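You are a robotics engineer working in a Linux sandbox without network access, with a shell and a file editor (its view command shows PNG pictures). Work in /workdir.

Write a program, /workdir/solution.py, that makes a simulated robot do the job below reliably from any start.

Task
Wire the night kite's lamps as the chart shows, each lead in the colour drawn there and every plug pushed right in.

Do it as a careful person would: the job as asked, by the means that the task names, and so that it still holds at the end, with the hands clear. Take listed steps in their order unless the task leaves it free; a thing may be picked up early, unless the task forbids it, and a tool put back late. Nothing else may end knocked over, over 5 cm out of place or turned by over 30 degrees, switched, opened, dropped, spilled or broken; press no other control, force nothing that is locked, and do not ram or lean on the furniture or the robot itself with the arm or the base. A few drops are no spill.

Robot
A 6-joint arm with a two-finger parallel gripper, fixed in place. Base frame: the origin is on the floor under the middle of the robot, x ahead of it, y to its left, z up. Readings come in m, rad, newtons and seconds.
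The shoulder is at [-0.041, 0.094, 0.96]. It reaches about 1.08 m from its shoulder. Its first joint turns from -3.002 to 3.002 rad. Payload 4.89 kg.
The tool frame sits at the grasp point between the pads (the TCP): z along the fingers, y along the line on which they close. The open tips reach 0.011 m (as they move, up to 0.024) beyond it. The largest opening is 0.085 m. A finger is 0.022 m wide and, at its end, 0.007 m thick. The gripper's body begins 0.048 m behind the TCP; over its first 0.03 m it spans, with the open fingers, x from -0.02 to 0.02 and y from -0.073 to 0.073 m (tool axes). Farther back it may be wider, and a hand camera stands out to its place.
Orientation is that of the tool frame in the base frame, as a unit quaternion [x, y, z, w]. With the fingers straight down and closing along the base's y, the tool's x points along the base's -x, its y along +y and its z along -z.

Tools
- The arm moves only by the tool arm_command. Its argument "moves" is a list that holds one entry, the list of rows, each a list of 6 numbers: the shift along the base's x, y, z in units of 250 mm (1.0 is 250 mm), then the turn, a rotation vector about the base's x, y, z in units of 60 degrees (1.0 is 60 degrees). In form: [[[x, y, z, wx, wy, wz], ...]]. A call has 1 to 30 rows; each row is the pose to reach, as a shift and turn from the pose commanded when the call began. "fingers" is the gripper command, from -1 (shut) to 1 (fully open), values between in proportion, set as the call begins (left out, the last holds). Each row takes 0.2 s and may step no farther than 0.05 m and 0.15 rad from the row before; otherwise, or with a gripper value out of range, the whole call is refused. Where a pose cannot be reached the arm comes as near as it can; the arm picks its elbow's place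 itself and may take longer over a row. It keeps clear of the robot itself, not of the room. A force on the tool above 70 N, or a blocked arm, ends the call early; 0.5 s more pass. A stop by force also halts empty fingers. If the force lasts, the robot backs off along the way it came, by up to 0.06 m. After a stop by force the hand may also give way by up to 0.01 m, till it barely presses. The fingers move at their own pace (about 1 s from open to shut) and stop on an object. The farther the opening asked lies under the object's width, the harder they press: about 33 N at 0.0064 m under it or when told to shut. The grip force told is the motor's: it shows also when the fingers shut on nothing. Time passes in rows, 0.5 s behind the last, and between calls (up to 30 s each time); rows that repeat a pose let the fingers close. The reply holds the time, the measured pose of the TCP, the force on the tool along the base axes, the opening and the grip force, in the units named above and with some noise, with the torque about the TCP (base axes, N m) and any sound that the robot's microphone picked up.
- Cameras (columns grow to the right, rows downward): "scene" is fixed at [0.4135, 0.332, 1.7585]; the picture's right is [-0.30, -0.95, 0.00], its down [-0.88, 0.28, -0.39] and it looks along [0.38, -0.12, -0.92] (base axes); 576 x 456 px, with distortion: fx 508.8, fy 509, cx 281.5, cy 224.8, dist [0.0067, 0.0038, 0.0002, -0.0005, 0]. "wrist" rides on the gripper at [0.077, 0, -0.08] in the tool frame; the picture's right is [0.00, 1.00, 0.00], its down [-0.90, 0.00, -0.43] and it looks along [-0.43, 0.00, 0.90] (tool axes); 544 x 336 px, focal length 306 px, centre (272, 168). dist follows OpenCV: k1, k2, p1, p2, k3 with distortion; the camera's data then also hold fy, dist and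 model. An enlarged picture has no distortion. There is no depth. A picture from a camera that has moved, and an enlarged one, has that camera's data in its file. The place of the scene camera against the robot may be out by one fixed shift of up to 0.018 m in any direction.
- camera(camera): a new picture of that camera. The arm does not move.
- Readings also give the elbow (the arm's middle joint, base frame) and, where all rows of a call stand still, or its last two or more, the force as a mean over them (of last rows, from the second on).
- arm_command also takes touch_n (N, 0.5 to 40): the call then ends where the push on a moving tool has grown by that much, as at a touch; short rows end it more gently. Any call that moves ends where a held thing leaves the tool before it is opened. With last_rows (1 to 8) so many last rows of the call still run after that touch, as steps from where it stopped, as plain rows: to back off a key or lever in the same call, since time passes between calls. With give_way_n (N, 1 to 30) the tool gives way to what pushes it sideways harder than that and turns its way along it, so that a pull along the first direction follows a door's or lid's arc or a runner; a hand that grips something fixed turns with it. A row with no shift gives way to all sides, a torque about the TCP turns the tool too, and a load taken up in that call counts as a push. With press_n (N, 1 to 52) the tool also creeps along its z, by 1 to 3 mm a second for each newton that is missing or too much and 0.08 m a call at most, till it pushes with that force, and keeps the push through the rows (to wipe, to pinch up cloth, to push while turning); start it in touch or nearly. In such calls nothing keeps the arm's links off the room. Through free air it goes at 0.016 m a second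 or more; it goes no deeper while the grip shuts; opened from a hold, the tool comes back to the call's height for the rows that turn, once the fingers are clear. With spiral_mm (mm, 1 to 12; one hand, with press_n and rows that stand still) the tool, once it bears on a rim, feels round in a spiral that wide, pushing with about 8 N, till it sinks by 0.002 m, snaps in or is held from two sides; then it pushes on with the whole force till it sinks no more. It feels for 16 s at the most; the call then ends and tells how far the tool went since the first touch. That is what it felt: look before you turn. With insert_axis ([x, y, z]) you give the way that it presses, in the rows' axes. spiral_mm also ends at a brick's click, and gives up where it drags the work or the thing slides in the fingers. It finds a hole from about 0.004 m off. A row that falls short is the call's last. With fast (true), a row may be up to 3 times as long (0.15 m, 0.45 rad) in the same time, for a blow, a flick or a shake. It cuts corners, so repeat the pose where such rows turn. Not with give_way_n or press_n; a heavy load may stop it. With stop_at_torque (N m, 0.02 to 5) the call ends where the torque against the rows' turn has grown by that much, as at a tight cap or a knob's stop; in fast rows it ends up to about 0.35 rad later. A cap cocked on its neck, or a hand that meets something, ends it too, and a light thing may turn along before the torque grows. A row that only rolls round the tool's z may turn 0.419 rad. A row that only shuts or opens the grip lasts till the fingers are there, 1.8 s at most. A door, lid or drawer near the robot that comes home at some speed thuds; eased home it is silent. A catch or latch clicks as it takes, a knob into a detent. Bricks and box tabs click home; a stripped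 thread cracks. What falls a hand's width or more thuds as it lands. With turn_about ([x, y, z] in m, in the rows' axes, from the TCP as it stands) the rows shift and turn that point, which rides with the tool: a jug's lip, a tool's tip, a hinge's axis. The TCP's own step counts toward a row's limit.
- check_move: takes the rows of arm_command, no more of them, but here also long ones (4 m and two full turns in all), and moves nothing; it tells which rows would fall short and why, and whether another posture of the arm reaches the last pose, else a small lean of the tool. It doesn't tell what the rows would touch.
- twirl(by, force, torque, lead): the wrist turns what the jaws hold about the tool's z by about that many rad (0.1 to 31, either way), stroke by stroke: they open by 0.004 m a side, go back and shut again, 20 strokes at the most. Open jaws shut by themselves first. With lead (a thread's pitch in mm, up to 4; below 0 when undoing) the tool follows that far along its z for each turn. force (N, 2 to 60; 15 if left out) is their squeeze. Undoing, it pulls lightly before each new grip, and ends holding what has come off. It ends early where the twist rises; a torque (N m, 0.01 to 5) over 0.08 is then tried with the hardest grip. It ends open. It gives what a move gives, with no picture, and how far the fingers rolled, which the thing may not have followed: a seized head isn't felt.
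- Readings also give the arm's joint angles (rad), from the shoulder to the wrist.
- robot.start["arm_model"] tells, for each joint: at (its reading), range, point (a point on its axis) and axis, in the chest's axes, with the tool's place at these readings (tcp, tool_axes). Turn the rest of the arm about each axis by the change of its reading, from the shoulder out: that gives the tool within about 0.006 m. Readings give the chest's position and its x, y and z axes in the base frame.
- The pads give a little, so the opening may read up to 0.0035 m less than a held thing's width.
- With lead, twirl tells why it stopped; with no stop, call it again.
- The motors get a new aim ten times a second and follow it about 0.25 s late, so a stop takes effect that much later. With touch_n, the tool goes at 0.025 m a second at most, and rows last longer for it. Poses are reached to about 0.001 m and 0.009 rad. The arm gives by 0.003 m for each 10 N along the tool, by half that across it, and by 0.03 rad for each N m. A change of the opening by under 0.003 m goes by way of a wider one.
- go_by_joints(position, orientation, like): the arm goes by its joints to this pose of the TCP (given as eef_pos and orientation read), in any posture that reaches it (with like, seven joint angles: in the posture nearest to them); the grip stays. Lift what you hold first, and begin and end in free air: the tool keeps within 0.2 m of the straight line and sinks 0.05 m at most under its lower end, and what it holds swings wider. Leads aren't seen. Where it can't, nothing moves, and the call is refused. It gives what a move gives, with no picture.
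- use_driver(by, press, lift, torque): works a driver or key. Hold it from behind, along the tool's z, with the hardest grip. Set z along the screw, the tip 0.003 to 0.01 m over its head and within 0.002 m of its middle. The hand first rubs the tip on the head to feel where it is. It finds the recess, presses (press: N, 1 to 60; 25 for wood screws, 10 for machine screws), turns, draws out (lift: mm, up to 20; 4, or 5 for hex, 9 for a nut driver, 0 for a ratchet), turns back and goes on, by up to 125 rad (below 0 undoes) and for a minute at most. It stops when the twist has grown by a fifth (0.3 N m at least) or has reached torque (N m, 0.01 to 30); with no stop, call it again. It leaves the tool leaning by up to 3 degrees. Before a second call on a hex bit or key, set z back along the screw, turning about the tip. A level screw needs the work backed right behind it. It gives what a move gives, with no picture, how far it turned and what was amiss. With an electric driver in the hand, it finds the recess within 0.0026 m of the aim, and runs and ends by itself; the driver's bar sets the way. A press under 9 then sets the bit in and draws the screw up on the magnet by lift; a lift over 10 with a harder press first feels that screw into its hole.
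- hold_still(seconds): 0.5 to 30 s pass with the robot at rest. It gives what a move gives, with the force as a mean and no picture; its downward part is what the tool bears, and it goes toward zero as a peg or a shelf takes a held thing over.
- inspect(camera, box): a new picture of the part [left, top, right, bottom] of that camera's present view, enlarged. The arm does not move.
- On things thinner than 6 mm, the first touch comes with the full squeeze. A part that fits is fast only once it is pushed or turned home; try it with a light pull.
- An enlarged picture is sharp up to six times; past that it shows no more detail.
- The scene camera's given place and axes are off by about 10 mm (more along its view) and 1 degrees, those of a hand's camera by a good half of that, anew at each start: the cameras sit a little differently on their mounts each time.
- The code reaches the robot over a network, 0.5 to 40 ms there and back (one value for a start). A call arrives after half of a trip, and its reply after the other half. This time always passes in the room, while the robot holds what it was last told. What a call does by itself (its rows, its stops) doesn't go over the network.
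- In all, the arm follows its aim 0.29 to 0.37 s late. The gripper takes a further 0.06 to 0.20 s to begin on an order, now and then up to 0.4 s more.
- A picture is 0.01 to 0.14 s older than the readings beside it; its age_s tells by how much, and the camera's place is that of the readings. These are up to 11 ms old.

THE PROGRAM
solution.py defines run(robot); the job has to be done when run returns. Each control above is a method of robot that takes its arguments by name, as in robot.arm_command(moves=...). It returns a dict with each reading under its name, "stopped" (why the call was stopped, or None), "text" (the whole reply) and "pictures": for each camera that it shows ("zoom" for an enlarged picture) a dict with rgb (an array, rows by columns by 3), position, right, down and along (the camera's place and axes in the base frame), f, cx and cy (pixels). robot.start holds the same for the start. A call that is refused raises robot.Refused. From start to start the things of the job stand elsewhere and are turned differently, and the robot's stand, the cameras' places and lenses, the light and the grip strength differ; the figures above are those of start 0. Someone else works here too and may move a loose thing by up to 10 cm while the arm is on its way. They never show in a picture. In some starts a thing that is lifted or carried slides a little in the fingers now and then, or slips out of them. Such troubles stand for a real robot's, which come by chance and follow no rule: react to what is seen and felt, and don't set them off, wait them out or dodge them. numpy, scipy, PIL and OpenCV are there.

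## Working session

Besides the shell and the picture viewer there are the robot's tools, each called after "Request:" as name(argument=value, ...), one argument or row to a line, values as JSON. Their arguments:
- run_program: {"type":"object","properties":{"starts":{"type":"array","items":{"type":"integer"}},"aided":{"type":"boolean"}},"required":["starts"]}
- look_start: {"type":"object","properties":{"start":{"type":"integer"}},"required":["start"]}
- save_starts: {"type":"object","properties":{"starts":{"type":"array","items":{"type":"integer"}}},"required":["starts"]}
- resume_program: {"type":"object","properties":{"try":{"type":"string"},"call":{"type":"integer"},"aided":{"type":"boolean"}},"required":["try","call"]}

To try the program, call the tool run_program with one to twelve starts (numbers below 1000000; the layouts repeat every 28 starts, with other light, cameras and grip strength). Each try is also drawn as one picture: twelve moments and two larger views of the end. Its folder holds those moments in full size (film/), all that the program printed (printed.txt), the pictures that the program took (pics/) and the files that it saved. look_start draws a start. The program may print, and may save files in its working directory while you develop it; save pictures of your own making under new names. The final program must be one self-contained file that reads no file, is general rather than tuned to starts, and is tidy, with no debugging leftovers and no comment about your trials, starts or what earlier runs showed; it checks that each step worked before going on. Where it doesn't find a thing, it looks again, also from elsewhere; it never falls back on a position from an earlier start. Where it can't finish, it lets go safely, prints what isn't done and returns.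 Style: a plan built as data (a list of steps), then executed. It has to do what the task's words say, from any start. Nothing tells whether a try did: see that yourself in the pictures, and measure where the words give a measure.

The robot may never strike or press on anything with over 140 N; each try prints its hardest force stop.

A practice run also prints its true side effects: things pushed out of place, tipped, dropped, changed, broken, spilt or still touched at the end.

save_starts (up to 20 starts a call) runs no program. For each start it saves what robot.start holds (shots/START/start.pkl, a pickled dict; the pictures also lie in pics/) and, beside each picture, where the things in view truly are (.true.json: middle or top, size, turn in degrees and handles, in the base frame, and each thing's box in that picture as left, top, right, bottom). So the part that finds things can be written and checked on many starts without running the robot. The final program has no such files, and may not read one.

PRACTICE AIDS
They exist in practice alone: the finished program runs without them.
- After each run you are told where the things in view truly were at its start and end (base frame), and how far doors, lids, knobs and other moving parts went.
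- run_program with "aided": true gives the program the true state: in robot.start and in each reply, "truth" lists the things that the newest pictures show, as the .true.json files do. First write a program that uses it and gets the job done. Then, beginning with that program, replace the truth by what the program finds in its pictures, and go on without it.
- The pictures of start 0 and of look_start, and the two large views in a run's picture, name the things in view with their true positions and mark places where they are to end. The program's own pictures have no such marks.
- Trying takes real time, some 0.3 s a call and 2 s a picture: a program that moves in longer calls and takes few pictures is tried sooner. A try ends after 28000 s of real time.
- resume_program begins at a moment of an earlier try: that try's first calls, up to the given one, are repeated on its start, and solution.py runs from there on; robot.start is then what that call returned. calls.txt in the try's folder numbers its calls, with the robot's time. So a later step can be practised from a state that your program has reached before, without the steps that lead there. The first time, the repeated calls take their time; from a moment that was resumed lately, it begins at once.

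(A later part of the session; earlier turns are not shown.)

```bash
cd /workdir; cat dev/rep.sh; dev/rep.sh 035 2>&1 | head -150
```

```text
#!/bin/bash
# brief report: troubles, odd sounds, slips, landings
for d in /workdir/runs/$1_start*; do echo "== $(basename $d)"; python3 - $d <<'P'
import sys,re
L=open(sys.argv[1]+'/log.txt').read().splitlines(); land=[]; cur=''
for l in L:
    if ' wire (' in l: cur=l.split('wire ')[1].replace("'","")
    m=re.search(r'in hand err \[(.*)\]',l)
    if m and max(abs(float(x)) for x in m[1].split())>2.2: print(l[:100],cur)
    m=re.search(r'el(-?\d+) .*moved along \[(.*?)\] aside \[(.*?)\] daz(-?\d+)',l)
    if m and (abs(float(m[2]))>25 or abs(float(m[3]))>25 or abs(int(m[4]))>45): print(l[:150],cur)
    m=re.search(r'rise (\S+)',l)
    if l.startswith('!!'): print(l[:150],cur)
    elif 'heard=' in l and not re.search('heard=snap None',l) or 'unplug' in l or ' mend ' in l or 'grasp_standing' in l or l.startswith('END') or 'unseen' in l or (m and float(m[1])>.65) or 'Error' in l or 'put_back' in l: print(l[:190])
print('relocations',sum('put_aside' in l for l in L))
P
done
== 035_start1036
!! #52 pick: the grasp missed: the fingers shut to 2.3 mm (red, POWER, BATTERY)
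      #115 heard=None row 19 touch F=[-2.6, 0.2, 1.4] w=0.0128 
      #182 heard=None row 9: touch F=[1.1, -0.3, -3.3] w=0.0128 
      #183 heard=snap stopped in row 3: it sank and bears again, or is held from two sides; the commanded pose i F=[-0.1, -0.3, 0.6] w=0.0128 [-0.0002, -0.0008, -0.0057]
      #241 heard=None stopped in row 20: the held thing left the tool; the commanded pose is now the measured on F=[0.3, 0.9, 0.7] w=0.0001 
      #244 heard=None None F=[-3.2, 2.2, 8.2] w=0.0001 [0.006, 0.01, -0.0029]
!! #244 push_home: the plug did not go into nose IN (yellow, C, nose IN)
      #259 heard=None row 3: touch F=[0.1, 0.2, -1.0] w=0.0247 
!! #259 pick: the fingers met something on their way to a lead (yellow, C, nose IN)
      #282 heard=None row 21 touch F=[-0.2, 0.2, 1.2] w=0.0128 
      #284 heard=None row 7: touch F=[0.0, 0.0, 2.4] w=0.0128 
      #285 heard=snap stopped in row 3: it sank and bears again, or is held from two sides; the commanded pose i F=[0.6, 1.6, 1.7] w=0.0128 [0.0013, -0.0018, -0.0089]
   #295 look_closely -> yellow [142.2 -125.0 6.5] az-150 el-0 m0.90 err [0.1 0.2 -0.6] moved along [-37.6] aside [16.8] daz-75 (yellow, C, nose IN)
!! #295 plug_second_end: the yellow lead's second plug can't be grasped (yellow, C, nose IN)
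!! #306 plug_second_end: the yellow lead's second plug can't be grasped (yellow, C, nose IN)
#308 t899 r1328 take_lead_back unplug nose IN
#308 t899 r1328 grasp_standing ('nose IN', 0.0)
      #313 heard=pop None F=[-0.3, -0.6, -0.8] w=0.0126 
   #327 look_closely -> yellow [20.6 159.6 6.5] az54 el-0 m0.88 err [0.2 -0.9 -0.5] moved along [-19.9] aside [5.0] daz-59 (yellow, C, nose IN)
!! #327 plug_second_end: the yellow lead's second plug can't be grasped (yellow, C, nose IN)
!! #338 plug_second_end: the yellow lead's second plug can't be grasped (yellow, C, nose IN)
#340 t998 r1442 take_lead_back unplug nose IN
#340 t998 r1442 grasp_standing ('nose IN', 0.0)
      #345 heard=pop None F=[0.6, 0.1, -0.1] w=0.0128 
   #358 look_closely -> yellow [71.7 154.2 7.5] az25 el-8 m0.91 err [0.3 -0.4 -0.5] moved along [-39.7] aside [15.9] daz-65 (yellow, C, nose IN)
!! #364 pick: the grasp missed: the fingers shut to 0.0 mm (yellow, C, nose IN)
      #379 heard=None stopped in row 5: the arm was blocked (forearm on something outside); the commanded pose i F=[0.3, -0.1, -0.2] w=0.0329 
!! #379 pick: the fingers met something on their way to a lead (yellow, C, nose IN)
!! #395 pick: the grasp missed: the fingers shut to 2.0 mm (yellow, C, nose IN)
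#397 t1153 r1628 take_lead_back unplug nose IN
#397 t1153 r1628 grasp_standing ('nose IN', 0.0)
      #402 heard=pop None F=[0.8, 0.5, -0.8] w=0.0126 
   #420 look_closely -> yellow [147.3 -117.5 6.5] az-155 el0 m0.89 err [0.1 -0.4 -0.6] moved along [-43.4] aside [23.6] daz-80 (yellow, C, nose IN)
!! #420 plug_second_end: the yellow lead's second plug can't be grasped (yellow, C, nose IN)
!! #431 plug_second_end: the yellow lead's second plug can't be grasped (yellow, C, nose IN)
#433 t1263 r1758 take_lead_back unplug nose IN
#433 t1263 r1758 grasp_standing ('nose IN', 0.0)
      #438 heard=pop None F=[0.1, 0.0, -0.3] w=0.0125 
   #455 look_closely -> yellow [135.6 -71.2 6.5] az-100 el0 m0.90 err [0.6 0.0 -0.6] moved along [-46.0] aside [12.4] daz-85 (yellow, C, nose IN)
      #464 heard=None row 19 touch F=[-0.5, 0.5, -0.4] w=0.0128 
      #466 heard=None row 7: touch F=[3.2, -0.1, -7.1] w=0.0128 
      #467 heard=snap stopped in row 3: it sank and bears again, or is held from two sides; the commanded pose i F=[0.6, 0.0, -0.6] w=0.0128 [-0.0006, 0.0024, -0.0043]
   #512 look_closely -> green [10.4 229.0 12.0] az94 el-25 m0.92 err [0.2 0.5 -0.1] moved along [-27.2] aside [8.9] daz41 (green, left OUT, left tip IN)
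   #588 look_closely -> green [80.6 -150.2 6.5] az13 el0 m0.90 err [0.4 0.1 -0.6] moved along [-13.6] aside [29.9] daz36 (green, right OUT, right tip IN)
   #627 look_at_seat -> BATTERY rise 2.2 err [-0.8 -0.3 -2.5] | 623@-96:1.8 625@-150:2.2 627@150:2.8
#627 t1822 r2379 mend BATTERY 2.2
#627 t1822 r2379 grasp_standing ('BATTERY', np.float64(0.0022000000000000023))
      #632 heard=None row 6: touch F=[-0.1, 0.5, 1.3] w=0.0126 
   #706 look_at_seat -> right IN rise 0.8 err [-0.0 -0.3 -0.5] | 702@150:0.8 704@91:1.0 706@-150:0.6
#706 t1939 r2482 mend right IN 0.8
#706 t1939 r2482 grasp_standing ('right IN', np.float64(0.0008000000000000021))
      #711 heard=None row 5: touch F=[0.6, -0.5, 0.4] w=0.0129 
END real 2565 in calls 2206 sim 2032.7 plugged 12 troubles 12
relocations 2
== 035_start1037
      #231 heard=None row 7: touch F=[-0.1, 0.8, 0.6] w=0.013 
      #232 heard=None stopped in row 3: it sank and bears again, or is held from two sides; the commanded pose i F=[1.2, -0.1, 0.8] w=0.013 [-0.0028, 0.0159, -0.0256]
!! #232 push_home: the plug did not go into nose IN (yellow, C, nose IN)
   #270 look_closely -> yellow [89.4 165.3 6.5] az-1 el-0 m0.80 err [-0.2 -0.2 -0.7] moved along [-29.7] aside [18.4] daz-83 (yellow, C, nose IN)
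!! #275 pick: the grasp missed: the fingers shut to 0.0 mm (yellow, C, nose IN)
   #286 look_closely -> yellow [90.0 149.3 6.5] az-30 el-0 m0.86 err [-0.6 -0.2 -0.8] moved along [-10.8] aside [-4.5] daz-175 (yellow, C, nose IN)
!! #292 pick: the grasp missed: the fingers shut to 0.1 mm (yellow, C, nose IN)
!! #306 pick: the yellow plug is not as it was seen before (yellow, C, nose IN)
#308 t922 r1370 take_lead_back unplug nose IN
#308 t922 r1370 grasp_standing ('nose IN', 0.0)
      #313 heard=pop None F=[0.4, 0.2, 0.6] w=0.0128 
   #330 look_closely -> yellow [145.3 146.0 6.5] az-36 el-0 m0.83 err [-0.3 0.3 -0.8] moved along [-37.3] aside [17.5] daz-96 (yellow, C, nose IN)
!! #336 pick: the grasp missed: the fingers shut to 1.7 mm (yellow, C, nose IN)
   #347 look_closely -> yellow [146.1 121.7 6.5] az-92 el0 m0.74 err [-0.6 0.0 -0.8] moved along [-15.5] aside [1.0] daz170 (yellow, C, nose IN)
   #405 look_closely -> green [24.9 218.5 11.2] az87 el-25 m0.93 err [-0.5 0.2 -1.0] moved along [-26.7] aside [7.2] daz42 (green, left OUT, left tip IN)
!! caught 0.0019 [0.3, -0.6, -1.1] (green, left OUT, left tip IN)
   #527 look_at_seat -> right IN rise 0.8 err [-0.2 -0.1 -0.7] | 523@-180:1.0 525@-120:0.8 527@-60:0.6
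#527 t1521 r2054 mend right IN 0.8
#527 t1521 r2054 grasp_standing ('right IN', np.float64(0.0008000000000000021))
      #532 heard=None row 5: touch F=[0.5, 0.1, 1.5] w=0.0129 
END real 2144 in calls 1841 sim 1614.9 plugged 12 troubles 5
relocations 3
== 035_start1048
      #56 heard=None stopped in row 10: the held thing left the tool; the commanded pose is now the measured on F=[-0.4, 0.7, 0.5] w=0.0 
      #59 heard=None None F=[-4.1, 1.8, 8.3] w=0.0 [0.0032, 0.0048, 0.0001]
!! #59 push_home: the plug did not go into BATTERY (red, POWER, BATTERY)
      #79 heard=None stopped in row 14: the held thing left the tool; the commanded pose is now the measured on F=[-0.9, 0.5, 1.4] w=0.0002 
      #82 heard=None None F=[-1.8, 4.7, 8.8] w=0.0002 [0.0068, -0.0002, 0.0]
!! #82 push_home: the plug did not go into BATTERY (red, POWER, BATTERY)
!! #98 pick: the grasp missed: the fingers shut to 0.0 mm (red, POWER, BATTERY)
#100 t289 r577 take_lead_back unplug POWER
#100 t289 r577 grasp_standing ('POWER', 0.0)
      #105 heard=pop None F=[-0.1, -0.3, -0.8] w=0.0127 
   #118 look_closely -> red [3.5 167.2 6.5] az63 el-0 m0.87 err [-0.2 0.3 -0.3] moved along [-52.3] aside [-19.3] daz-34 (red, POWER, BATTERY)
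      #175 heard=None stopped in row 18: the held thing left the tool; the commanded pose is now the measured on F=[0.6, 1.1, 0.7] w=0.0 
      #177 heard=None row 12 touch F=[-0.2, 0.6, 1.6] w=0.0 
      #178 heard=None None F=[3.0, -4.3, 10.3] w=0.0 [-0.0114, -0.0072, 0.0]
!! #178 push_home: the plug did not go into left IN (white, A, left IN)
   #189 look_closely -> white [-85.8 50.7 24.7] az-124 el5 m0.66 err [1.2 -0.1 -0.1] moved along [-0.5] aside [-2.5] daz176 (white, A, left IN)
!! #191 pick: the white plug is not as it was seen before (white, A, left IN)
   #212 look_closely -> white [-86.0 50.4 24.9] az-123 el4 m0.66 err [1.1 -0.4 0.0] moved along [6.8] aside [4.8] daz175 (white, A, left IN)
!! #214 pick: the white plug is not as it was seen before (white, A, left IN)
#216 t651 r1102 take_lead_back unplug A
#216 t651 r1102 grasp_standing ('A', 0.0)
      #221 heard=pop None F=[0.3, -0.1, -0.2] w=0.0125 
   #234 look_closely -> white [-14.8 170.5 6.5] az141 el-0 m0.84 err [-0.5 -0.4 -0.3] moved along [-42.9] aside [-5.7] daz44 (white, A, left IN)
!! #234 plug_second_end: the white lead's second plug can't be grasped (white, A, left IN)
!! #245 plug_second_end: the white lead's second plug can't be grasped (white, A, left IN)
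#247 t748 r1241 take_lead_back unplug A
#247 t748 r1241 grasp_standing ('A', 0.0)
      #252 heard=pop None F=[-0.8, -0.3, -0.5] w=0.013 
      #253 heard=None row 8: touch F=[-1.9, 0.1, -1.7] w=0.013 
!! #253 hoist: the arm stopped: stopped in row 8: the force on the tool changed by as much as was asked; the commanded pose now lies on the row's line (white, A, left IN)
      #254 heard=None row 2: touch F=[-0.5, 0.5, -2.0] w=0.013 
!! #254 hoist: the arm stopped: stopped in row 2: the force on the tool changed by as much as was asked; the commanded pose now lies on the row's line (white, A, left IN)
   #415 look_closely -> green [-31.6 266.8 11.7] az117 el-28 m0.91 err [-0.2 -0.0 -0.1] moved along [-9.2] aside [-25.6] daz27 (green, left OUT, left tip IN)
   #460 look_closely -> green [22.6 -202.7 6.5] az-80 el-0 m0.90 err ? moved along [-42.8] aside [-26.8] daz-50 (green, right OUT, right tip IN)
      #469 heard=None stopped in row 19: the held thing left the tool; the commanded pose is now the measured on F=[0.5, -1.1, 0.3] w=0.0 
      #471 heard=None row 12 touch F=[-0.2, -0.8, 1.3] w=0.0 
      #472 heard=None None F=[-2.3, 3.5, 8.3] w=0.0 [0.0088, 0.0049, 0.0]
!! #472 push_home: the plug did not go into right tip IN (green, right OUT, right tip IN)
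!! #513 pick_cable: no cable lies so that it can be grasped (white, A, left IN)
!! #529 pick_cable: no cable lies so that it can be grasped (white, A, left IN)
!! #601 catch_cable: the white cable is not where it was expected (white, A, left IN)
END real 2346 in calls 2005 sim 1636.8 plugged 10 troubles 14
relocations 1
== 035_start1053
   #45 look_closely -> red [7.8 187.5 8.7] az116 el-8 m0.90 err [0.4 0.5 0.2] moved along [-30.5] aside [-8.0] daz26 (red, POWER, BATTERY)
      #81 heard=None stopped in row 28: the held thing left the tool; the commanded pose is now the measured on F=[-0.2, -0.3, -0.2] w=0.0 
      #84 heard=None None F=[-0.1, 4.0, 7.5] w=0.0 [0.0064, -0.0001, 0.0]
!! #84 push_home: the plug did not go into A (white, A, left IN)
      #111 heard=pop None F=[0.0, -0.3, 0.1] w=0.0204 
   #128 look_at_seat -> POWER rise 1.6 err [-5.7 6.0 6.0] | 112@-108:- 114@-60:- 116@-30:- 118@-0:- 120@-150:1.6 122@150:- 124@120:- 126@90:- 128@60:3.2
#128 t375 r663 mend POWER 1.6
#128 t375 r663 grasp_standing ('POWER', np.float64(0.0016000000000000025))
!! #132 grasp_standing: the grasp missed: the fingers shut to 0.0 mm (white, A, left IN)
   #145 look_closely -> red [7.1 41.1 29.5] az136 el-11 m0.72 err [0.4 0.1 -1.0] moved along [7.0] aside [-6.9] daz136 (red, POWER, BATTERY)
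!! #145 plug_second_end: the red lead's second plug can't be grasped (red, POWER, BATTERY)
   #166 look_closely -> red [7.3 40.7 29.3] az137 el-11 m0.86 err [0.6 -0.3 -1.1] moved along [-8.6] aside [-10.2] daz-175 (red, POWER, BATTERY)
!! #166 plug_second_end: the red lead's second plug can't be grasped (red, POWER, BATTERY)
#188 t513 r807 take_lead_back unplug BATTERY
#188 t513 r807 grasp_standing ('BATTERY', 0.0)
      #193 heard=pop None F=[0.7, 0.4, -0.1] w=0.013 
   #211 look_closely -> red [-140.5 131.4 11.4] az-173 el-29 m0.84 err [0.0 0.7 -1.0] moved along [-25.4] aside [5.3] daz74 (red, POWER, BATTERY)
      #222 heard=None row 8: touch F=[-0.2, -0.5, -2.1] w=0.013 
      #223 heard=snap stopped in row 3: it sank and bears again, or is held from two sides; the commanded pose i F=[-1.0, -0.7, 0.6] w=0.013 [0.0001, 0.0002, -0.0068]
   #257 look_closely -> white [107.4 115.7 6.5] az-33 el-0 m0.86 err [-0.2 -0.5 -1.0] moved along [-32.5] aside [38.8] daz-71 (white, B, right IN)
!! #262 pick: the grasp missed: the fingers shut to 0.2 mm (white, B, right IN)
      #396 heard=None stopped in row 21: the held thing left the tool; the commanded pose is now the measured on F=[-1.1, 0.4, 0.7] w=0.0 
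      #399 heard=None None F=[-2.5, 3.0, 7.2] w=0.0 [0.0063, 0.0002, 0.0]
!! #399 push_home: the plug did not go into left OUT (green, left OUT, left tip IN)
   #430 look_closely -> green [49.4 188.0 6.5] az61 el-0 m0.87 err [-0.0 -0.0 -0.9] moved along [-26.8] aside [0.3] daz31 (green, left OUT, left tip IN)
      #439 heard=None row 13 touch F=[1.2, 2.1, -0.2] w=0.0134 
      #441 heard=None row 8: touch F=[0.8, 0.4, 2.4] w=0.0127 
```

```bash
cd /workdir; cat parts/60_worker.py
```

```text
# ---------------------------------------------------------------- getting about and finding things

class Scout:
    """Moves the hand round what is known to be there, and looks."""

    def __init__(self, robot):
        self.robot = robot
        self.arm = Arm(robot)
        self.eyes = Eyes(robot, self.arm)
        self.world, self.held, self.least_opening, self.tried_spots = None, None, 0.0, []

    def move(self, rows, opening=None, **options):
        stopped = self.arm.follow(rows, opening, **options)
        if self.held and (self.arm.opening < self.least_opening or "left the tool" in str(stopped)):
            raise Trouble("the lead slipped in the fingers")
        if stopped:
            raise Trouble(f"the arm stopped: {stopped}")

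    def travel(self, goal, opening=None, rest=2, load=NO_LOAD, **style):
        if self.world is None:
            rows = rows_along(swept(self.arm.aim, goal))
        else:
            widest = max(self.arm.opening, opening or 0)
            rows = route(self.world.obstacles(), self.arm.aim, goal, widest, load, **style)
        self.move(rows + [goal] * rest, opening)

    def view_from_afar(self, target, distance, slants, yaw=0.0, opening=None, over_fingers=0.0):
        """Takes the camera to the first pose within reach; tells whether there was one."""
        for slant in slants:
            pose = looking_at(target, distance, yaw, np.radians(slant), over_fingers)
            if joints_for(*pose) is not None:
                self.travel(pose, opening)
                return True
        return False

    def find_kite(self):
        scene = self.robot.camera(camera="scene")["pictures"]["scene"]
        rough = find_sail(View(scene, scene["position"], camera_axes(scene)))
        around = [USUAL_TABLE_HEIGHT * UP + 0.7 * heading(angle) for angle in np.radians([20, -25, 65, 0, 45])]
        for target in ([rough.origin] if rough else []) + around:
            if self.view_from_afar(target, 0.5, range(15, 50, 5), opening=FULL_OPENING):
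                rough = find_sail(self.eyes.view(self.eyes.shoot()))
                kite = rough and self.measure_kite(rough)
                if kite:
                    self.world = World(kite)
                    return
        raise Trouble("the kite was not found")

    def measure_kite(self, rough):
        if not self.view_from_afar(rough.to_base([0, 0, 0.02]), 0.33, range(10, 40, 5), rough.yaw):
            return None
        shots = [self.eyes.shoot()]
        view = self.eyes.view(shots[0])
        self.eyes.gains = white_balance(view)
        kite = find_sockets(view, find_sail(view) or rough)
        if kite is None:
            return None
        middle = kite.to_base([-0.03, 0, 0.02])
        for distance, yaw, slant in [(0.26, 70, 25), (0.24, 0, 45), (0.26, -70, 25), (0.2, 0, 10)]:
            if self.view_from_afar(middle, distance, [slant, slant + 10], kite.yaw + np.radians(yaw)):
                shots.append(self.eyes.shoot())
        return self.eyes.calibrate(shots, kite)

    def study_chart(self):
        kite = self.world.kite
        for side, distance in [(0, 0.5), (0, 0.42), (0.15, 0.55), (-0.15, 0.55)]:
            if self.view_from_afar(kite.to_base([0.27, side, 0.17]), distance, (62, 55, 48), kite.yaw):
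                chart = find_chart(self.eyes.view(self.eyes.shoot()), kite)
                leads = chart and read_chart(self.eyes.look(chart.drawn([-0.01, 0]), 0.27), chart)
                if leads:
                    self.world.chart = np.float32(chart.height_at(self.world.grid))
                    return leads
        raise Trouble("the chart could not be read")

    def survey(self, colour, aside=0.0):
        """Looks over the whole table, notes the loose leads, and returns what may be loose plugs of one colour."""
        world, kite = self.world, self.world.kite
        if not self.view_from_afar(kite.to_base([0.06, aside, 0]), 0.62, range(5, 50, 5), kite.yaw, 0, 0.08):
            return []
        view = self.eyes.look_wide()
        world.note_table(view)
        world.note_leads([view])
        grid = kite.to_base(plane_grid(np.arange(-0.25, 0.5, 0.001), np.arange(-0.66, 0.66, 0.001), PLUG_RADIUS))
        ground = cv2.erode(np.uint8(world.table | (cv2.dilate(world.fittings, disc(3)) > 0)), disc(3))
        found = [search_plug([view], colour, blob) for blob in blobs(view, colour, grid) if ground[world.cell(blob)]]
        found = [fit_plug([view], plug, LYING_FLAT) for plug in found if plug.match > 0.4]
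        for plug in found:
            plug.match -= 0.25 * world.has_lookalike(view, plug.centre)
        return distinct(found, least=0.42)

    def doubt(self, plug):
        """What speaks against a plug seen from afar: a poor fit, and earlier tries at that place."""
        tries = sum(flat_distance(plug.centre, spot) < 0.01 for spot in self.tried_spots)
        return 100 * ramp(plug.match, 0.72, 0.45) + 45 * tries

    def search(self, colour, wanted):
        """Surveys the table from one place after another, till a wanted plug shows clearly."""
        found = []
        for aside in (0, -0.25, 0.25):
            found += filter(wanted, self.survey(colour, aside))
            if any(self.doubt(plug) < 50 for plug in found):
                break
        if not found:
            raise Trouble(f"no loose {colour} plug was found")
        return distinct(found, least=0)

    def look_from_two_sides(self, plug, span):
        views = []
        for pose in stereo_pair(self.world.obstacles(), plug, self.arm.aim, 0.025):
            self.travel(pose, 0.025)
            views.append(self.eyes.look(plug.centre, span))
        self.world.note_leads(views)
        return views

    def look_closely(self, rough, radius, wanted=lambda plug: True):
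        """The loose plug of that colour near a rough place, measured from two sides."""
        self.tried_spots.append(rough.centre)
        for _ in range(3):
            views = self.look_from_two_sides(rough, min(0.08 + 1.3 * radius, 0.17))
            found = list(filter(wanted, self.plugs_near(views, rough, radius)))
            if not found:
                raise Trouble(f"the {rough.colour} plug is not where it was expected")
            plug = min(found, key=lambda plug: flat_distance(plug.centre, rough.centre) - 0.01 * plug.axis @ rough.axis)
            as_expected = np.linalg.norm(plug.centre - rough.centre) < 0.006 and plug.axis @ rough.axis > 0.95
            if as_expected or well_seen(plug, views):
                break
            rough, radius = plug, 0.03
        return self.settled(views, plug)

    def plugs_near(self, views, rough, radius):
        world, found = self.world, []
        offsets = np.arange(-radius - 0.03, radius + 0.03, 0.001)
        grid = np.r_[rough.centre[:2], world.kite.table + PLUG_RADIUS] + plane_grid(offsets, offsets, 0)
        rises, tilts = np.arange(0, 0.06, 0.003), np.radians([0, 25, -25, -50, -75])
        for order in (views, views[::-1]):
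            for blob in blobs(order[0], rough.colour, grid):
                plug = search_plug(order, rough.colour, blob, rises, tilts)
                is_new = all(np.linalg.norm(plug.centre - other.centre) > 0.01 for other in found)
                if plug.match > 0.55 and world.may_lie(plug) and is_new:
                    found.append(fit_plug(views, plug, [FREE] * 5))
        return [plug for plug in distinct(found)
                if world.may_lie(plug) and flat_distance(plug.centre, rough.centre) < radius]

    def settled(self, views, plug):
        """A plug that seems to lie flat on the bare table is fitted again as lying so."""
        level = self.world.kite.table + PLUG_RADIUS
        on_kite = self.world.fittings[self.world.cell(plug.centre)] > 0
        if plug.centre[2] - level > 0.0015 or abs(plug.axis[2]) > 0.12 or on_kite:
            return plug
        flat = Plug(plug.colour, np.r_[plug.centre[:2], level], heading(bearing(plug.axis)))
        return fit_plug(views, flat, LYING_FLAT)

    def seat_from_here(self, socket):
        """How far the socket's plug stands proud: endless if the socket is empty, None if it can't be seen."""
        spot = self.world.kite.socket(socket)
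        back = camera_place(self.arm.pose) - spot
        if np.linalg.norm(back) > 0.34 or unit(back)[2] > 0.8 or not self.eyes.has_in_view(spot):
            return None
        view = self.eyes.look(spot + 0.005 * UP, 0.07)
        rise, clearness = foot_height(view, spot)
        if clearness > 0.2 and -0.002 < rise < PLUG_HALF - BODY_HALF:
            return rise
        return np.inf if find_ring(view, spot, 0.001) is not None else None

    def look_at_seat(self, socket):
        """The same from two sides, and from a third unless both find the plug right in."""
        spot, rises = self.world.kite.socket(socket), []
        poses = viewpoints(self.world.obstacles(), spot, 0.25, self.arm.opening, slants=(42, 55))

        def side(pose):
            return bearing(camera_place(pose) - spot)

        while True:
            rise = self.seat_from_here(socket)
            rises += [] if rise is None else [rise]
            apart = np.radians(20 if rise is None else 50)
            poses = [(cost, pose) for cost, pose in poses if abs(wrap(side(pose) - side(self.arm.aim))) > apart]
            if not poses or len(rises) == 3 or (len(rises) == 2 and max(rises) < PROUD):
                return median_low(rises) if rises else None
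            self.travel(min(poses, key=lambda option: option[0] + effort(self.arm.aim, option[1]))[1])


# ---------------------------------------------------------------- handling the leads

class Worker(Scout):
    def __init__(self, robot):
        super().__init__(robot)
        self.way_back, self.anchor, self.lying = [], None, []
        self.seat_yaws, self.landings, self.mishaps = defaultdict(list), defaultdict(list), Counter()
        self.rises = {}

    def pick(self, plug, grasp):
        """Takes a last look from close by, and grasps the plug if it has stayed where it was."""
        self.travel(backed_off(grasp.pose), grasp.opening)
        view = self.eyes.look(plug.centre, 0.07)
        above = UP if abs(plug.axis[2]) < 0.75 else unit(view.position - plug.centre)
        again = fit_plug([view], plug, LYING_FLAT, above)
        shift = again.centre - plug.centre
        if again.match < 0.6 or np.linalg.norm(shift) > 0.004 or again.axis @ plug.axis < 0.98:
            raise Trouble(f"the {plug.colour} plug is not as it was seen before")
        self.go_in(shifted(grasp.pose, shift))
        self.shut(shifted(grasp.pose, shift), grasp.held)

    def go_in(self, pose):
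        """Goes from the stand-off to the grasp, gently at the end."""
        self.arm.line_to(backed_off(pose, 0.015), 0.4)
        self.arm.line_to(pose, 0.1, rest=1, touch_n=6)
        if np.linalg.norm(self.arm.pose[0] - pose[0]) > 0.0035:
            raise Trouble("the fingers met something on their way to a lead")

    def shut(self, pose, held, openings=ON_PLUG):
        """Shuts the fingers, and makes sure that what they hold is as thick as it should be."""
        self.rises = {}
        self.arm.set_opening(0)
        if not openings[0] < self.arm.opening < openings[1]:
            raise Trouble(f"the grasp missed: the fingers shut to {self.arm.opening * 1000:.1f} mm")
        held = held.placed(pose).in_frame(self.arm.pose)
        self.held = Plug(held.colour, held.centre * [1, 0, 1], unit(held.axis * [1, 0, 1]))
        self.least_opening, self.way_back = openings[0], [pose]

    def hoist(self):
        """Lifts the held plug till its lead hangs free."""
        start, level = self.arm.aim, self.world.kite.table + LEAD_SPAN[self.held.colour] + 0.08
        clear = raised(start, start[0][2] + 0.04)
        goal = raised((start[0], aligning(start[1][:, 2], -UP) @ start[1]), level)
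        if start[0][2] < level - 0.05:
            rows = rows_along(straight(start, clear), 0.3) + rows_along(swept(clear, goal), 0.6, smooth=True)
            self.move(rows, touch_n=TUG)

    def lay(self, rows):
        """Carries the hanging lead to the first of the rows, and lays it out along them."""
        if not rows:
            raise Trouble(f"there is no room to lay the {self.held.colour} lead down")
        self.travel(rows[0], rest=0, load=hanging_points(self.held, rows[0][1]), pace=0.8, smooth=True)
        self.move(rows[:1] * 5 + rows[1:] + rows[-1:])

    def push_down(self, socket, yaw):
        """Lowers the held plug along the socket's axis till it bears."""
        seated = self.world.seated(socket, self.held.colour)
        pose = seat_pose(self.held, seated, yaw)
        over = self.held.placed(self.arm.aim).centre[2] - seated.centre[2]
        self.arm.follow([shifted(pose, rise * UP) for rise in np.arange(over - 0.002, -0.011, -0.002)], touch_n=14)

    def brush_round(self, socket, yaw):
        """Pushes cables away from the socket with the held plug's pin, so that none gets under the plug."""
        pose = seat_pose(self.held, self.world.seated(socket, self.held.colour), yaw)
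        self.arm.follow(brushing(self.world.obstacles(), self.held, pose), touch_n=10)
        self.arm.line_to(shifted(pose, 0.014 * UP), 0.1, rest=1)

    def push_home(self, socket, yaw):
        """Pushes the held plug into the socket under it till it snaps, feeling round for the hole if need be."""
        if self.seat_yaws[socket]:
            self.brush_round(socket, yaw)
        self.seat_yaws[socket].append(yaw)
        self.push_down(socket, yaw)
        if "snap" not in self.arm.heard:
            self.arm.follow([self.arm.aim] * 3, press_n=18, spiral_mm=8, insert_axis=[0, 0, -1])
        if "snap" not in self.arm.heard:
            raise Trouble(f"the plug did not go into {socket}")
        self.world.plugged[socket] = self.held.colour

    def let_go(self, opening=RELEASE_OPENING):
        self.held, self.anchor = None, None
        self.arm.set_opening(opening)
        obstacles, ways = self.world.obstacles(), [backed_off(self.arm.aim, distance) for distance in (0.1, 0.08, 0.06)]
        clear = next((pose for pose in ways if np.isfinite(obstacles.cost(pose, opening))), backed_off(self.arm.aim))
        self.arm.line_to(clear, 0.3, rest=1)

    def find_trailing(self, anchor):
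        """The free plug of the lead that is plugged into the anchor; it may have rolled a long way."""
        expected = self.world.trailing[anchor]

        def wanted(plug):
            return self.world.may_trail(anchor, plug) and not lies_among(plug, self.lying, 0.012)

        if self.mishaps[anchor] == 1:
            with suppress(Trouble):
                return self.look_closely(expected, 0.1, wanted)
        rough = min(self.search(expected.colour, wanted),
                    key=lambda plug: self.doubt(plug) + 50 * flat_distance(plug.centre, expected.centre))
        return self.look_closely(rough, 0.06, wanted)

    def choose_loose_plug(self, colour):
        """The plug by which a loose lead is best picked up."""
        world = self.world
        plugs = self.search(colour, lambda plug: not lies_among(plug, world.trailing.values(), 0.04))
        self.lying, best, limit = [plug for plug in plugs if plug.match > 0.6], None, np.inf
        for plug in plugs:
            cost = self.doubt(plug) + 20 * (not world.lies_free(plug, plugs))
            if cost < limit:
                grasp, fits = choose_any_grasp(world.obstacles(plug), plug)
                cost += grasp.cost + 15 * (not fits) if grasp else 50
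            if cost < limit:
                best, limit = plug, cost
        return best

    def note_taken(self, plug):
        lead = self.world.lead_of(plug)
        self.world.forget(plug.colour, lead)
        self.lying = [other for other in self.lying if not lead[self.world.cell(other.centre)]]

    def pick_cable(self, colour):
        """Picks a loose lead up by its cable; the fingers feel for the table before they shut."""
        world = self.world
        self.survey(colour)
        spot, grasp = choose_cable_grasp(world, [spot for spot in world.cable_spots(colour) if self.doubt(spot) == 0])
        self.tried_spots.append(spot.centre)
        self.look_from_two_sides(spot, 0.13)
        if still_there := [near for near in world.cable_spots(colour) if lies_among(near, [spot], 0.04)]:
            spot, grasp = choose_cable_grasp(world, still_there)
            self.travel(backed_off(grasp.pose), grasp.opening)
            self.go_in(grasp.pose)
            self.arm.line_to(shifted(grasp.pose, -0.006 * UP), 0.015, touch_n=3)
        else:
            self.catch_cable(spot, grasp.pose)
        self.shut(grasp.pose, grasp.held, ON_CABLE)
        self.note_taken(spot)

    def catch_cable(self, spot, pose):
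        """For a lead that keeps rolling about: hovers with wide fingers, and sets them round it as it passes."""
        if np.isinf(self.world.obstacles().cost(pose, CATCH_OPENING)):
            raise Trouble("there is no room to catch the cable")
        self.travel(backed_off(pose, 0.04), CATCH_OPENING)
        between_fingers = spot.centre + np.linspace(-0.3, 0.3, 37)[None, :, None] * CATCH_OPENING * pose[1][:, 1]
        for _ in range(60):
            view = self.eyes.look(spot.centre, 0.1)
            if view.sample(colour_map(view, spot.colour), between_fingers).max() > 0.5:
                self.move([pose])
                return
            time.sleep(0.2)
        raise Trouble(f"the {spot.colour} cable is not where it was expected")

    def take_loose_lead(self, colour):
        """Picks up a loose lead as it must be held for plugging in; first lays it out elsewhere if need be."""
        self.mishaps[colour] += 1
        if self.mishaps[colour] % 3 == 0:
            self.pick_cable(colour)
            self.put_aside()
        for _ in range(3):
            plug = self.look_closely(self.choose_loose_plug(colour), 0.025)
            grasp, fits = choose_any_grasp(self.world.obstacles(plug), plug)
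            if grasp:
                self.pick(plug, grasp)
                self.note_taken(plug)
            else:
                self.pick_cable(colour)
            if fits:
                del self.mishaps[colour]
                return
            self.put_aside()
        raise Trouble(f"the {colour} lead did not come to lie within reach")

    def put_aside(self):
        """Lays the held lead out on a free part of the table."""
        self.hoist()
        self.lay(choose_strip(self.world, self.held, self.arm.aim))
        self.let_go(0.03)

    def grasp_standing(self, socket, rise=0.0):
        """Grasps a plug that stands in a socket, from the side it was put in from if that is still free."""
        plug = self.world.seated(socket, self.world.plugged[socket])
        plug.centre += rise * UP
        held = usual_grasp(Plug(plug.colour, np.zeros(3), heading(0)))[1]
        costs = seat_costs(self.world.obstacles(left_out=socket), held, plug)
        cost, yaw = choose_yaw({yaw: cost + 8 * self.mishaps[socket, yaw] for yaw, cost in costs.items()},
                               self.seat_yaws[socket][-1])
        if np.isinf(cost):
            raise Trouble(f"the plug in {socket} can't be grasped")
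        self.mishaps[socket, yaw] += 1
        pose = seat_pose(held, plug, yaw)
        self.travel(backed_off(pose, 0.07), RELEASE_OPENING)
        self.go_in(pose)
        try:
            self.shut(pose, held)
        finally:
            if self.arm.opening < ON_CABLE[0]:
                self.world.note_pulled_out(socket)
        return yaw

    def draw_out(self, socket, rise=0.0):
        """Draws a plug out of its socket again, and keeps hold of it."""
        self.grasp_standing(socket, rise)
        self.world.note_pulled_out(socket)
        self.arm.line_to(shifted(self.arm.aim, HOVER * UP), 0.05)
        self.arm.heard_pop = False

    def take_lead_back(self, anchor):
        """Takes a lead of which only one plug is in by that plug, to begin with it again."""
        self.draw_out(anchor)
        del self.mishaps[anchor]
        reach = flat_distance(self.world.grid, self.arm.aim[0]) < LEAD_SPAN[self.held.colour]
        self.world.forget(self.held.colour, reach)

    def plug_first_end(self, ends):
        """Puts the held plug into one of the sockets, laying its lead down on the way."""
        self.hoist()
        layout = choose_layout(self.world, self.held, ends, self.landings[ends])
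        self.lay(layout and layout.rows)
        self.landings[ends].append(layout.trailing.centre)
        self.push_home(layout.first, layout.yaw)
        self.world.trailing[layout.first] = layout.trailing
        self.let_go()

    def plug_second_end(self, colour, anchor, socket):
        """Takes the plug that trails from the anchor's lead and puts it into the socket."""
        world = self.world
        self.mishaps[anchor] += 1
        plug = world.trailing[anchor] = self.find_trailing(anchor)
        obstacles = world.obstacles(plug)
        grasp = choose_onward_grasp(obstacles, world, anchor, socket, plug)
        if grasp is None:
            self.mishaps[anchor] += 1
            raise Trouble(f"the {colour} lead's second plug can't be grasped")
        self.pick(plug, grasp)
        world.forget(colour, world.lead_of(plug))
        self.swing_home(obstacles, anchor, socket)

    def swing_home(self, obstacles, anchor, socket):
        """Takes the held plug round its anchor and into the socket, from a side not tried there before."""
        world, self.anchor = self.world, anchor
        costs = {yaw: cost + 10 * any(abs(yaw - tried) < 0.7 for tried in self.seat_yaws[socket])
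                 for yaw, cost in seat_costs(obstacles, self.held, world.seated(socket, self.held.colour)).items()}
        _, yaw, rows = finish(obstacles, world, anchor, socket, self.arm.aim, self.held, costs)
        self.way_back = rows[::-1] + self.way_back
        self.move(rows + rows[-1:], touch_n=TUG)
        self.push_home(socket, yaw)
        world.arches.add((anchor, socket))
        del world.trailing[anchor], self.mishaps[anchor]
        self.let_go()

    def mend(self, socket, rise):
        """Pushes a proud plug again; if that hasn't helped, a cable may lie under it, and it is put in anew."""
        self.mishaps[socket, "proud"] += 1
        anchor = self.world.other_end(socket)
        if anchor and self.mishaps[socket, "proud"] > 1:
            self.draw_out(socket, rise)
            self.swing_home(self.world.obstacles(), anchor, socket)
        else:
            self.push_down(socket, self.grasp_standing(socket, rise))
            self.let_go()

    # ------------------------------------------------------------ the steps of the plan

    def wire(self, colour, *ends):
        """Wires one lead, from whatever state it is in."""
        world = self.world
        anchor = next((end for end in ends if end in world.plugged), None)
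        if anchor is None:
            self.take_loose_lead(colour)
            self.plug_first_end(ends)
        elif self.mishaps[anchor] >= 3:
            self.take_lead_back(anchor)
            self.plug_first_end(ends)
        if not self.arm.heard_pop:
            anchor, socket = sorted(ends, key=lambda end: end not in world.plugged)
            self.plug_second_end(colour, anchor, socket)
            self.check(socket)

    def check(self, socket):
        """Makes sure that a plug is right in: mends it if it stands proud, and notes if it is gone."""
        while (rise := self.look_at_seat(socket) or 0.0) < np.inf:
            if rise < PROUD or self.mishaps[socket, "proud"] >= 3:
                self.rises[socket] = rise
                return
            self.mend(socket, rise)
        self.world.note_pulled_out(socket)

    def check_all(self):
        for socket in [socket for socket in SOCKETS if socket in self.world.plugged]:
            self.check(socket)
        self.arm.heard_pop = False

    def park(self):
        """Takes the hand well away from the kite."""
        self.view_from_afar(self.world.kite.origin, 0.55, range(10, 50, 5), self.world.kite.yaw)

    def is_parked(self):
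        return self.arm.pose[0][2] > self.world.kite.table + 0.25

    def recover(self):
        """Puts down what is in the fingers and takes the hand clear."""
        holds = self.held and self.arm.opening > ON_CABLE[0]
        try:
            if holds and self.anchor:
                self.put_back()
            elif holds:
                self.put_aside()
            elif self.anchor:
                self.world.trailing[self.anchor].centre[:2] = self.arm.aim[0][:2]
        except Trouble:
            self.lower()
        finally:
            self.let_go(max(self.arm.opening + 0.008, RELEASE_OPENING))

    def lower(self):
        """Takes a lead that is still in the fingers straight down, till the hand is just over what is beneath."""
        if self.held and self.arm.opening > ON_CABLE[0]:
            obstacles, opening = self.world.obstacles(), self.arm.opening + 0.008
            below = (shifted(self.arm.aim, -drop * UP) for drop in np.arange(0, 0.6, 0.01))
            rows = list(takewhile(lambda pose: np.isfinite(obstacles.cost(pose, opening)), below))
            self.arm.follow(rows[:-1], touch_n=6)

    def put_back(self):
        """Takes a tethered plug back to where it was picked up."""
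        nearest = np.argmin([np.linalg.norm(position - self.arm.aim[0]) for position, _ in self.way_back[:-1]])
        rows = [shifted(row, 0.004 * UP) for row in self.way_back[nearest:]]
        self.arm.follow(rows_along(straight(self.arm.aim, rows[0]), 0.2) + rows[1:])
```

```bash
cd /workdir; cat parts/70_plan.py parts/50_arm.py; diff -r parts_old/v030 parts | head -220
```

```text
# ---------------------------------------------------------------- the plan

ATTEMPTS_IN_A_ROW, ATTEMPTS = 3, 12
AT_ONCE, IN_TURN, AT_THE_END = range(3)


@dataclass
class Step:
    title: str
    action: Callable
    is_done: Callable
    when: Callable
    attempts: int = 0


def make_plan(worker, leads):
    """The hub is filled from left to right, so that the hand can lean over the sockets that are still free."""
    world = worker.world

    def wiring(colour, *ends):
        return Step(f"the {colour} lead from {ends[0]} to {ends[1]}", lambda: worker.wire(colour, *ends),
                    is_done=lambda: all(end in world.plugged for end in ends),
                    when=lambda: AT_ONCE if any(end in world.plugged for end in ends) else IN_TURN)

    def place_in_line(lead):
        return min((abs(SOCKETS[end][0]), -SOCKETS[end][1]) for end in lead[1:])

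    return [Step("the check after a plug was heard to pop", worker.check_all,
                 is_done=lambda: not worker.arm.heard_pop, when=lambda: AT_ONCE),
            *[wiring(*lead) for lead in sorted(leads, key=place_in_line)],
            Step("the check that every plug is right in", worker.check_all,
                 is_done=lambda: worker.rises.keys() >= world.plugged.keys(), when=lambda: AT_THE_END),
            Step("taking the hand clear", worker.park, is_done=worker.is_parked, when=lambda: AT_THE_END)]


def attempt(title, action):
    try:
        action()
    except Exception as trouble:
        print(f"Trouble with {title}: {trouble}")
        return False
    return True


def execute(plan, worker):
    """Takes the first open step, urgent ones before others; one that keeps failing waits for the others."""
    while open_steps := [step for step in plan if not step.is_done() and step.attempts < ATTEMPTS]:
        step = min(open_steps, key=lambda step: (step.when(), step.attempts // ATTEMPTS_IN_A_ROW))
        step.attempts += 1
        if not attempt(step.title, step.action):
            attempt("putting things down", worker.recover)


def run(robot):
    worker = Worker(robot)
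    try:
        worker.find_kite()
        plan = make_plan(worker, worker.study_chart())
    except Trouble as trouble:
        print(f"No lead is wired: {trouble}")
        return
    execute(plan, worker)
    undone = [step.title for step in plan if not step.is_done()]
    undone += [f"the plug in {socket} stands {rise * 1000:.1f} mm proud"
               for socket, rise in worker.rises.items() if rise > PROUD]
    print("Not done: " + "; ".join(undone) if undone else "All leads are wired as the chart shows.")


# ---------------------------------------------------------------- moving the arm

def rows_for_one_call(poses):
    """How many of the rows to send, so that the arm pauses where it is slow anyway."""
    if len(poses) <= ROWS_PER_CALL:
        return len(poses)
    return min(range(ROWS_PER_CALL, 2, -1), key=lambda count: np.linalg.norm(poses[count][0] - poses[count - 1][0])
               + 0.0001 * (ROWS_PER_CALL - count))


class Arm:
    """Sends rows, and keeps track of the commanded pose and of what was heard."""

    def __init__(self, robot):
        self.robot, self.reading = robot, robot.start
        self.aim = self.pose
        self.heard, self.heard_pop = "", False

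    @property
    def pose(self):
        return np.array(self.reading["eef_pos"]), Rotation.from_quat(self.reading["orientation"]).as_matrix()

    @property
    def opening(self):
        return self.reading["gripper_width"]

    def follow(self, poses, opening=None, **options):
        """Runs through the poses; returns why the arm stopped early, or None."""
        self.heard = ""
        if opening is not None:
            options["fingers"] = float(np.clip(2 * opening / FULL_OPENING - 1, -1, 1))
        while poses:
            count = rows_for_one_call(poses)
            part, poses = poses[:count], poses[count:]
            rows = [np.r_[(position - self.aim[0]) / 0.25, turn_between(self.aim[1], axes) / np.radians(60)].tolist()
                    for position, axes in part]
            try:
                self.reading = self.robot.arm_command(moves=[rows], **options)
            except self.robot.Refused as refusal:
                raise Trouble(f"a move was refused: {refusal}") from refusal
            self.heard += str(self.reading.get("heard", ""))
            self.heard_pop |= "pop" in self.heard
            self.update_aim(part[-1], bool(self.reading["stopped"]) or "press_n" in options)
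            if self.reading["stopped"]:
                return self.reading["stopped"]
        return None

    def update_aim(self, wanted, lost_track):
        """Blends in the measured pose, so that a lasting offset is made up for by the next move."""
        position, axes = self.pose
        share = 1.0 if lost_track or np.linalg.norm(position - wanted[0]) > 0.006 else 0.6
        self.aim = straight(wanted, (position, axes))(share)

    def line_to(self, pose, pace, rest=0, **options):
        return self.follow(rows_along(straight(self.aim, pose), pace) + [pose] * rest, **options)

    def set_opening(self, opening):
        return self.follow([self.aim] * 2, opening)
diff -r parts_old/v030/10_geometry.py parts/10_geometry.py
1a2
> import time
diff -r parts_old/v030/45_planning.py parts/45_planning.py
5c5
< GRIP_AT, HELD_OPENING, RELEASE_OPENING = -0.0055, 0.013, 0.021
---
> GRIP_AT, HELD_OPENING, RELEASE_OPENING, CATCH_OPENING = -0.0055, 0.013, 0.021, 0.06
185a186,197
> 
> 
> def brushing(obstacles, held, seated_pose):
>     """Rows that take the pin round a socket, just over its box, in a spiral as wide as there is room for."""
>     middle = shifted(seated_pose, (PLUG_HALF - BODY_HALF + 0.0005) * UP)
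>     pin = np.array([middle[1] @ held.at(PLUG_HALF) + 0.003 * (UP + heading(angle)) for angle in range(6)])
>     rows = []
>     for turns in np.arange(0, 3.5, 0.06):
>         offset = min(0.002 + 0.004 * turns, 0.012) * heading(2 * np.pi * turns)
>         tries = (shifted(middle, share * offset + 0.004 * ramp(turns, 0.6, 0) * UP) for share in np.linspace(1, 0, 7))
>         rows.append(next((row for row in tries if np.isfinite(obstacles.cost(row, HELD_OPENING, pin))), middle))
>     return rows
diff -r parts_old/v030/60_worker.py parts/60_worker.py
192c192
<         self.rises, self.parked = {}, False
---
>         self.rises = {}
203c203,204
<         self.grasp(shifted(grasp.pose, shift), grasp.held)
---
>         self.go_in(shifted(grasp.pose, shift))
>         self.shut(shifted(grasp.pose, shift), grasp.held)
205,207c206,207
<     def grasp(self, pose, held, openings=ON_PLUG):
<         """Goes in from the stand-off and shuts the fingers; for a cable they first feel for the table."""
<         self.rises, self.parked = {}, False
---
>     def go_in(self, pose):
>         """Goes from the stand-off to the grasp, gently at the end."""
212,213c212,215
<         if openings == ON_CABLE:
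<             self.arm.line_to(shifted(pose, -0.006 * UP), 0.015, touch_n=3)
---
> 
>     def shut(self, pose, held, openings=ON_PLUG):
>         """Shuts the fingers, and makes sure that what they hold is as thick as it should be."""
>         self.rises = {}
243a246,251
>     def brush_round(self, socket, yaw):
>         """Pushes cables away from the socket with the held plug's pin, so that none gets under the plug."""
>         pose = seat_pose(self.held, self.world.seated(socket, self.held.colour), yaw)
>         self.arm.follow(brushing(self.world.obstacles(), self.held, pose), touch_n=10)
>         self.arm.line_to(shifted(pose, 0.014 * UP), 0.1, rest=1)
> 
245a254,255
>         if self.seat_yaws[socket]:
>             self.brush_round(socket, yaw)
295c305
<         """Picks a loose lead up by its cable."""
---
>         """Picks a loose lead up by its cable; the fingers feel for the table before they shut."""
298,305c308,318
<         spots = [spot for spot in world.cable_spots(colour) if self.doubt(spot) == 0]
<         rough, _ = choose_cable_grasp(world, spots)
<         self.tried_spots.append(rough.centre)
<         self.look_from_two_sides(rough, 0.13)
<         spots = [spot for spot in world.cable_spots(colour) if flat_distance(spot.centre, rough.centre) < 0.04]
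<         spot, grasp = choose_cable_grasp(world, spots)
<         self.travel(backed_off(grasp.pose), grasp.opening)
<         self.grasp(grasp.pose, grasp.held, ON_CABLE)
---
>         spot, grasp = choose_cable_grasp(world, [spot for spot in world.cable_spots(colour) if self.doubt(spot) == 0])
>         self.tried_spots.append(spot.centre)
>         self.look_from_two_sides(spot, 0.13)
>         if still_there := [near for near in world.cable_spots(colour) if lies_among(near, [spot], 0.04)]:
>             spot, grasp = choose_cable_grasp(world, still_there)
>             self.travel(backed_off(grasp.pose), grasp.opening)
>             self.go_in(grasp.pose)
>             self.arm.line_to(shifted(grasp.pose, -0.006 * UP), 0.015, touch_n=3)
>         else:
>             self.catch_cable(spot, grasp.pose)
>         self.shut(grasp.pose, grasp.held, ON_CABLE)
307a321,334
>     def catch_cable(self, spot, pose):
>         """For a lead that keeps rolling about: hovers with wide fingers, and sets them round it as it passes."""
>         if np.isinf(self.world.obstacles().cost(pose, CATCH_OPENING)):
>             raise Trouble("there is no room to catch the cable")
>         self.travel(backed_off(pose, 0.04), CATCH_OPENING)
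>         between_fingers = spot.centre + np.linspace(-0.3, 0.3, 37)[None, :, None] * CATCH_OPENING * pose[1][:, 1]
>         for _ in range(60):
>             view = self.eyes.look(spot.centre, 0.1)
>             if view.sample(colour_map(view, spot.colour), between_fingers).max() > 0.5:
>                 self.move([pose])
>                 return
>             time.sleep(0.2)
>         raise Trouble(f"the {spot.colour} cable is not where it was expected")
> 
346a374
>         self.go_in(pose)
348c376
<             self.grasp(pose, held)
---
>             self.shut(pose, held)
450c478,480
<         self.parked = True
---
> 
>     def is_parked(self):
>         return self.arm.pose[0][2] > self.world.kite.table + 0.25
diff -r parts_old/v030/70_plan.py parts/70_plan.py
5a6
> AT_ONCE, IN_TURN, AT_THE_END = range(3)
13c14
<     is_urgent: Callable = lambda: False
---
>     when: Callable
24c25
<                     is_urgent=lambda: any(end in world.plugged for end in ends))
---
>                     when=lambda: AT_ONCE if any(end in world.plugged for end in ends) else IN_TURN)
29,30c30,31
<     return [Step("the check after a plug was heard to pop", worker.check_all, lambda: not worker.arm.heard_pop,
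<                  is_urgent=lambda: True),
---
>     return [Step("the check after a plug was heard to pop", worker.check_all,
>                  is_done=lambda: not worker.arm.heard_pop, when=lambda: AT_ONCE),
33,34c34,35
<                  lambda: worker.rises.keys() >= world.plugged.keys()),
<             Step("taking the hand clear", worker.park, lambda: worker.parked)]
---
>                  is_done=lambda: worker.rises.keys() >= world.plugged.keys(), when=lambda: AT_THE_END),
>             Step("taking the hand clear", worker.park, is_done=worker.is_parked, when=lambda: AT_THE_END)]
49c50
<         step = min(open_steps, key=lambda step: (not step.is_urgent(), step.attempts // ATTEMPTS_IN_A_ROW))
---
>         step = min(open_steps, key=lambda step: (step.when(), step.attempts // ATTEMPTS_IN_A_ROW))
```

```bash
cd /workdir; grep -h -E "caught|catch_cable|COVERED|SPINS" runs/035_start*/log.txt | cut -c1-200; cat dev/exp_c.py
```

```text
#533 t1560 r2106 catch_cable green [-52.4 368.0 6.5] az112 el0 m1.00
   #536 catch_cable -> F[0.3, -0.1, 0.1]
#428 t1265 r1776 catch_cable green [-10.0 340.0 6.5] az90 el0 m1.00
   #431 catch_cable -> F[0.6, -1.9, 0.4]
!! caught 0.0019 [0.3, -0.6, -1.1]
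#540 t1610 r2280 catch_cable white [-103.4 -234.6 6.5] az-138 el0 m1.00
!! #601 catch_cable: the white cable is not where it was expected
#454 t1334 r1880 catch_cable green [-53.8 392.2 6.5] az141 el0 m1.00
   #457 catch_cable -> F[0.0, 0.0, 0.7]
!! caught 0.0012 [-0.1, -0.7, 1.9]
!! SPINS
#334 t936 r1548 catch_cable green [-72.1 320.6 6.5] az175 el0 m1.00
   #338 catch_cable -> F[-0.4, 0.2, 0.0]
#346 t1024 r1473 catch_cable green [-54.8 379.2 6.5] az155 el0 m1.00
   #349 catch_cable -> F[0.6, 0.0, -0.7]
!! caught 0.0011 [-0.5, 0.1, -0.1]
#334 t1008 r1532 catch_cable green [-39.7 392.0 6.5] az137 el0 m1.00
   #337 catch_cable -> F[0.8, -0.4, 0.1]
!! caught 0.0019 [-0.5, -1.2, 1.9]
#455 t1408 r1971 catch_cable green [-57.3 381.0 6.5] az158 el0 m1.00
   #458 catch_cable -> F[0.7, -0.2, -0.2]
!! caught 0.0018 [0.3, -0.3, 0.9]
!! COVERED
#349 t1062 r1533 catch_cable green [-52.4 379.4 6.5] az152 el0 m1.00
   #352 catch_cable -> F[-0.1, 0.2, 0.3]
!! caught 0.0017 [-0.1, -0.2, 0.1]
#308 t883 r1418 catch_cable green [-57.5 378.2 6.5] az155 el0 m1.00
   #311 catch_cable -> F[0.6, -0.6, 0.7]
!! caught 0.0021 [0.0, 0.8, 2.7]
#304 t889 r1464 catch_cable green [-90.3 287.4 6.5] az-145 el0 m1.00
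   #307 catch_cable -> F[0.2, -0.1, -0.7]
!! caught 0.0021 [-0.2, -0.1, 0.0]


# ======== EXPERIMENT: brush at every socket; twist B lead over C; catch the last green lead
exec(open("/workdir/dev/exp_b.py").read().split("def _run(R)")[0].replace("W.grasp(pose, held)", "W.go_in(pose); W.shut(pose, held)"))
_ph = Worker.push_home
def _ph2(W, socket, yaw):
    if not W.seat_yaws[socket]: W.brush_round(socket, yaw)
    _ph(W, socket, yaw)
Worker.push_home = _ph2
_w = Worker.wire; DONE = set()
def _w2(W, colour, *ends):
    if colour == "yellow" and "twist" not in DONE:
        DONE.add("twist")
        for k in range(3):
            turn_in_place(W, "right IN", -1.2)
            if near_socket(W, "C", k): log("!! COVERED"); break
    if colour == "green" and "look" not in DONE:
        DONE.add("look"); near_socket(W, "C", 9); W.park()
        if moving(W): log("!! SPINS"); DONE.add("catch")
    elif colour == "green" and len(W.world.plugged) == 10 and "catch" not in DONE:
        DONE.add("catch"); W.survey(colour); spot, g = choose_cable_grasp(W.world, W.world.cable_spots(colour)); W.world.forget(colour, W.world.lead_of(spot))
        W.catch_cable(spot, g.pose); W.shut(g.pose, g.held, ON_CABLE); log("!! caught", W.arm.opening, W.arm.reading["contact_force"]); W.put_aside()
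    _w(W, colour, *ends)
Worker.wire = _w2
_wrap("brush_round", None, lambda W, o, s, y: f"{s} F{W.arm.reading['contact_force']}")
_wrap("catch_cable", lambda W, s, p: _pl(W, s), lambda W, o, s, p: f"F{W.arm.reading['contact_force']}")
```

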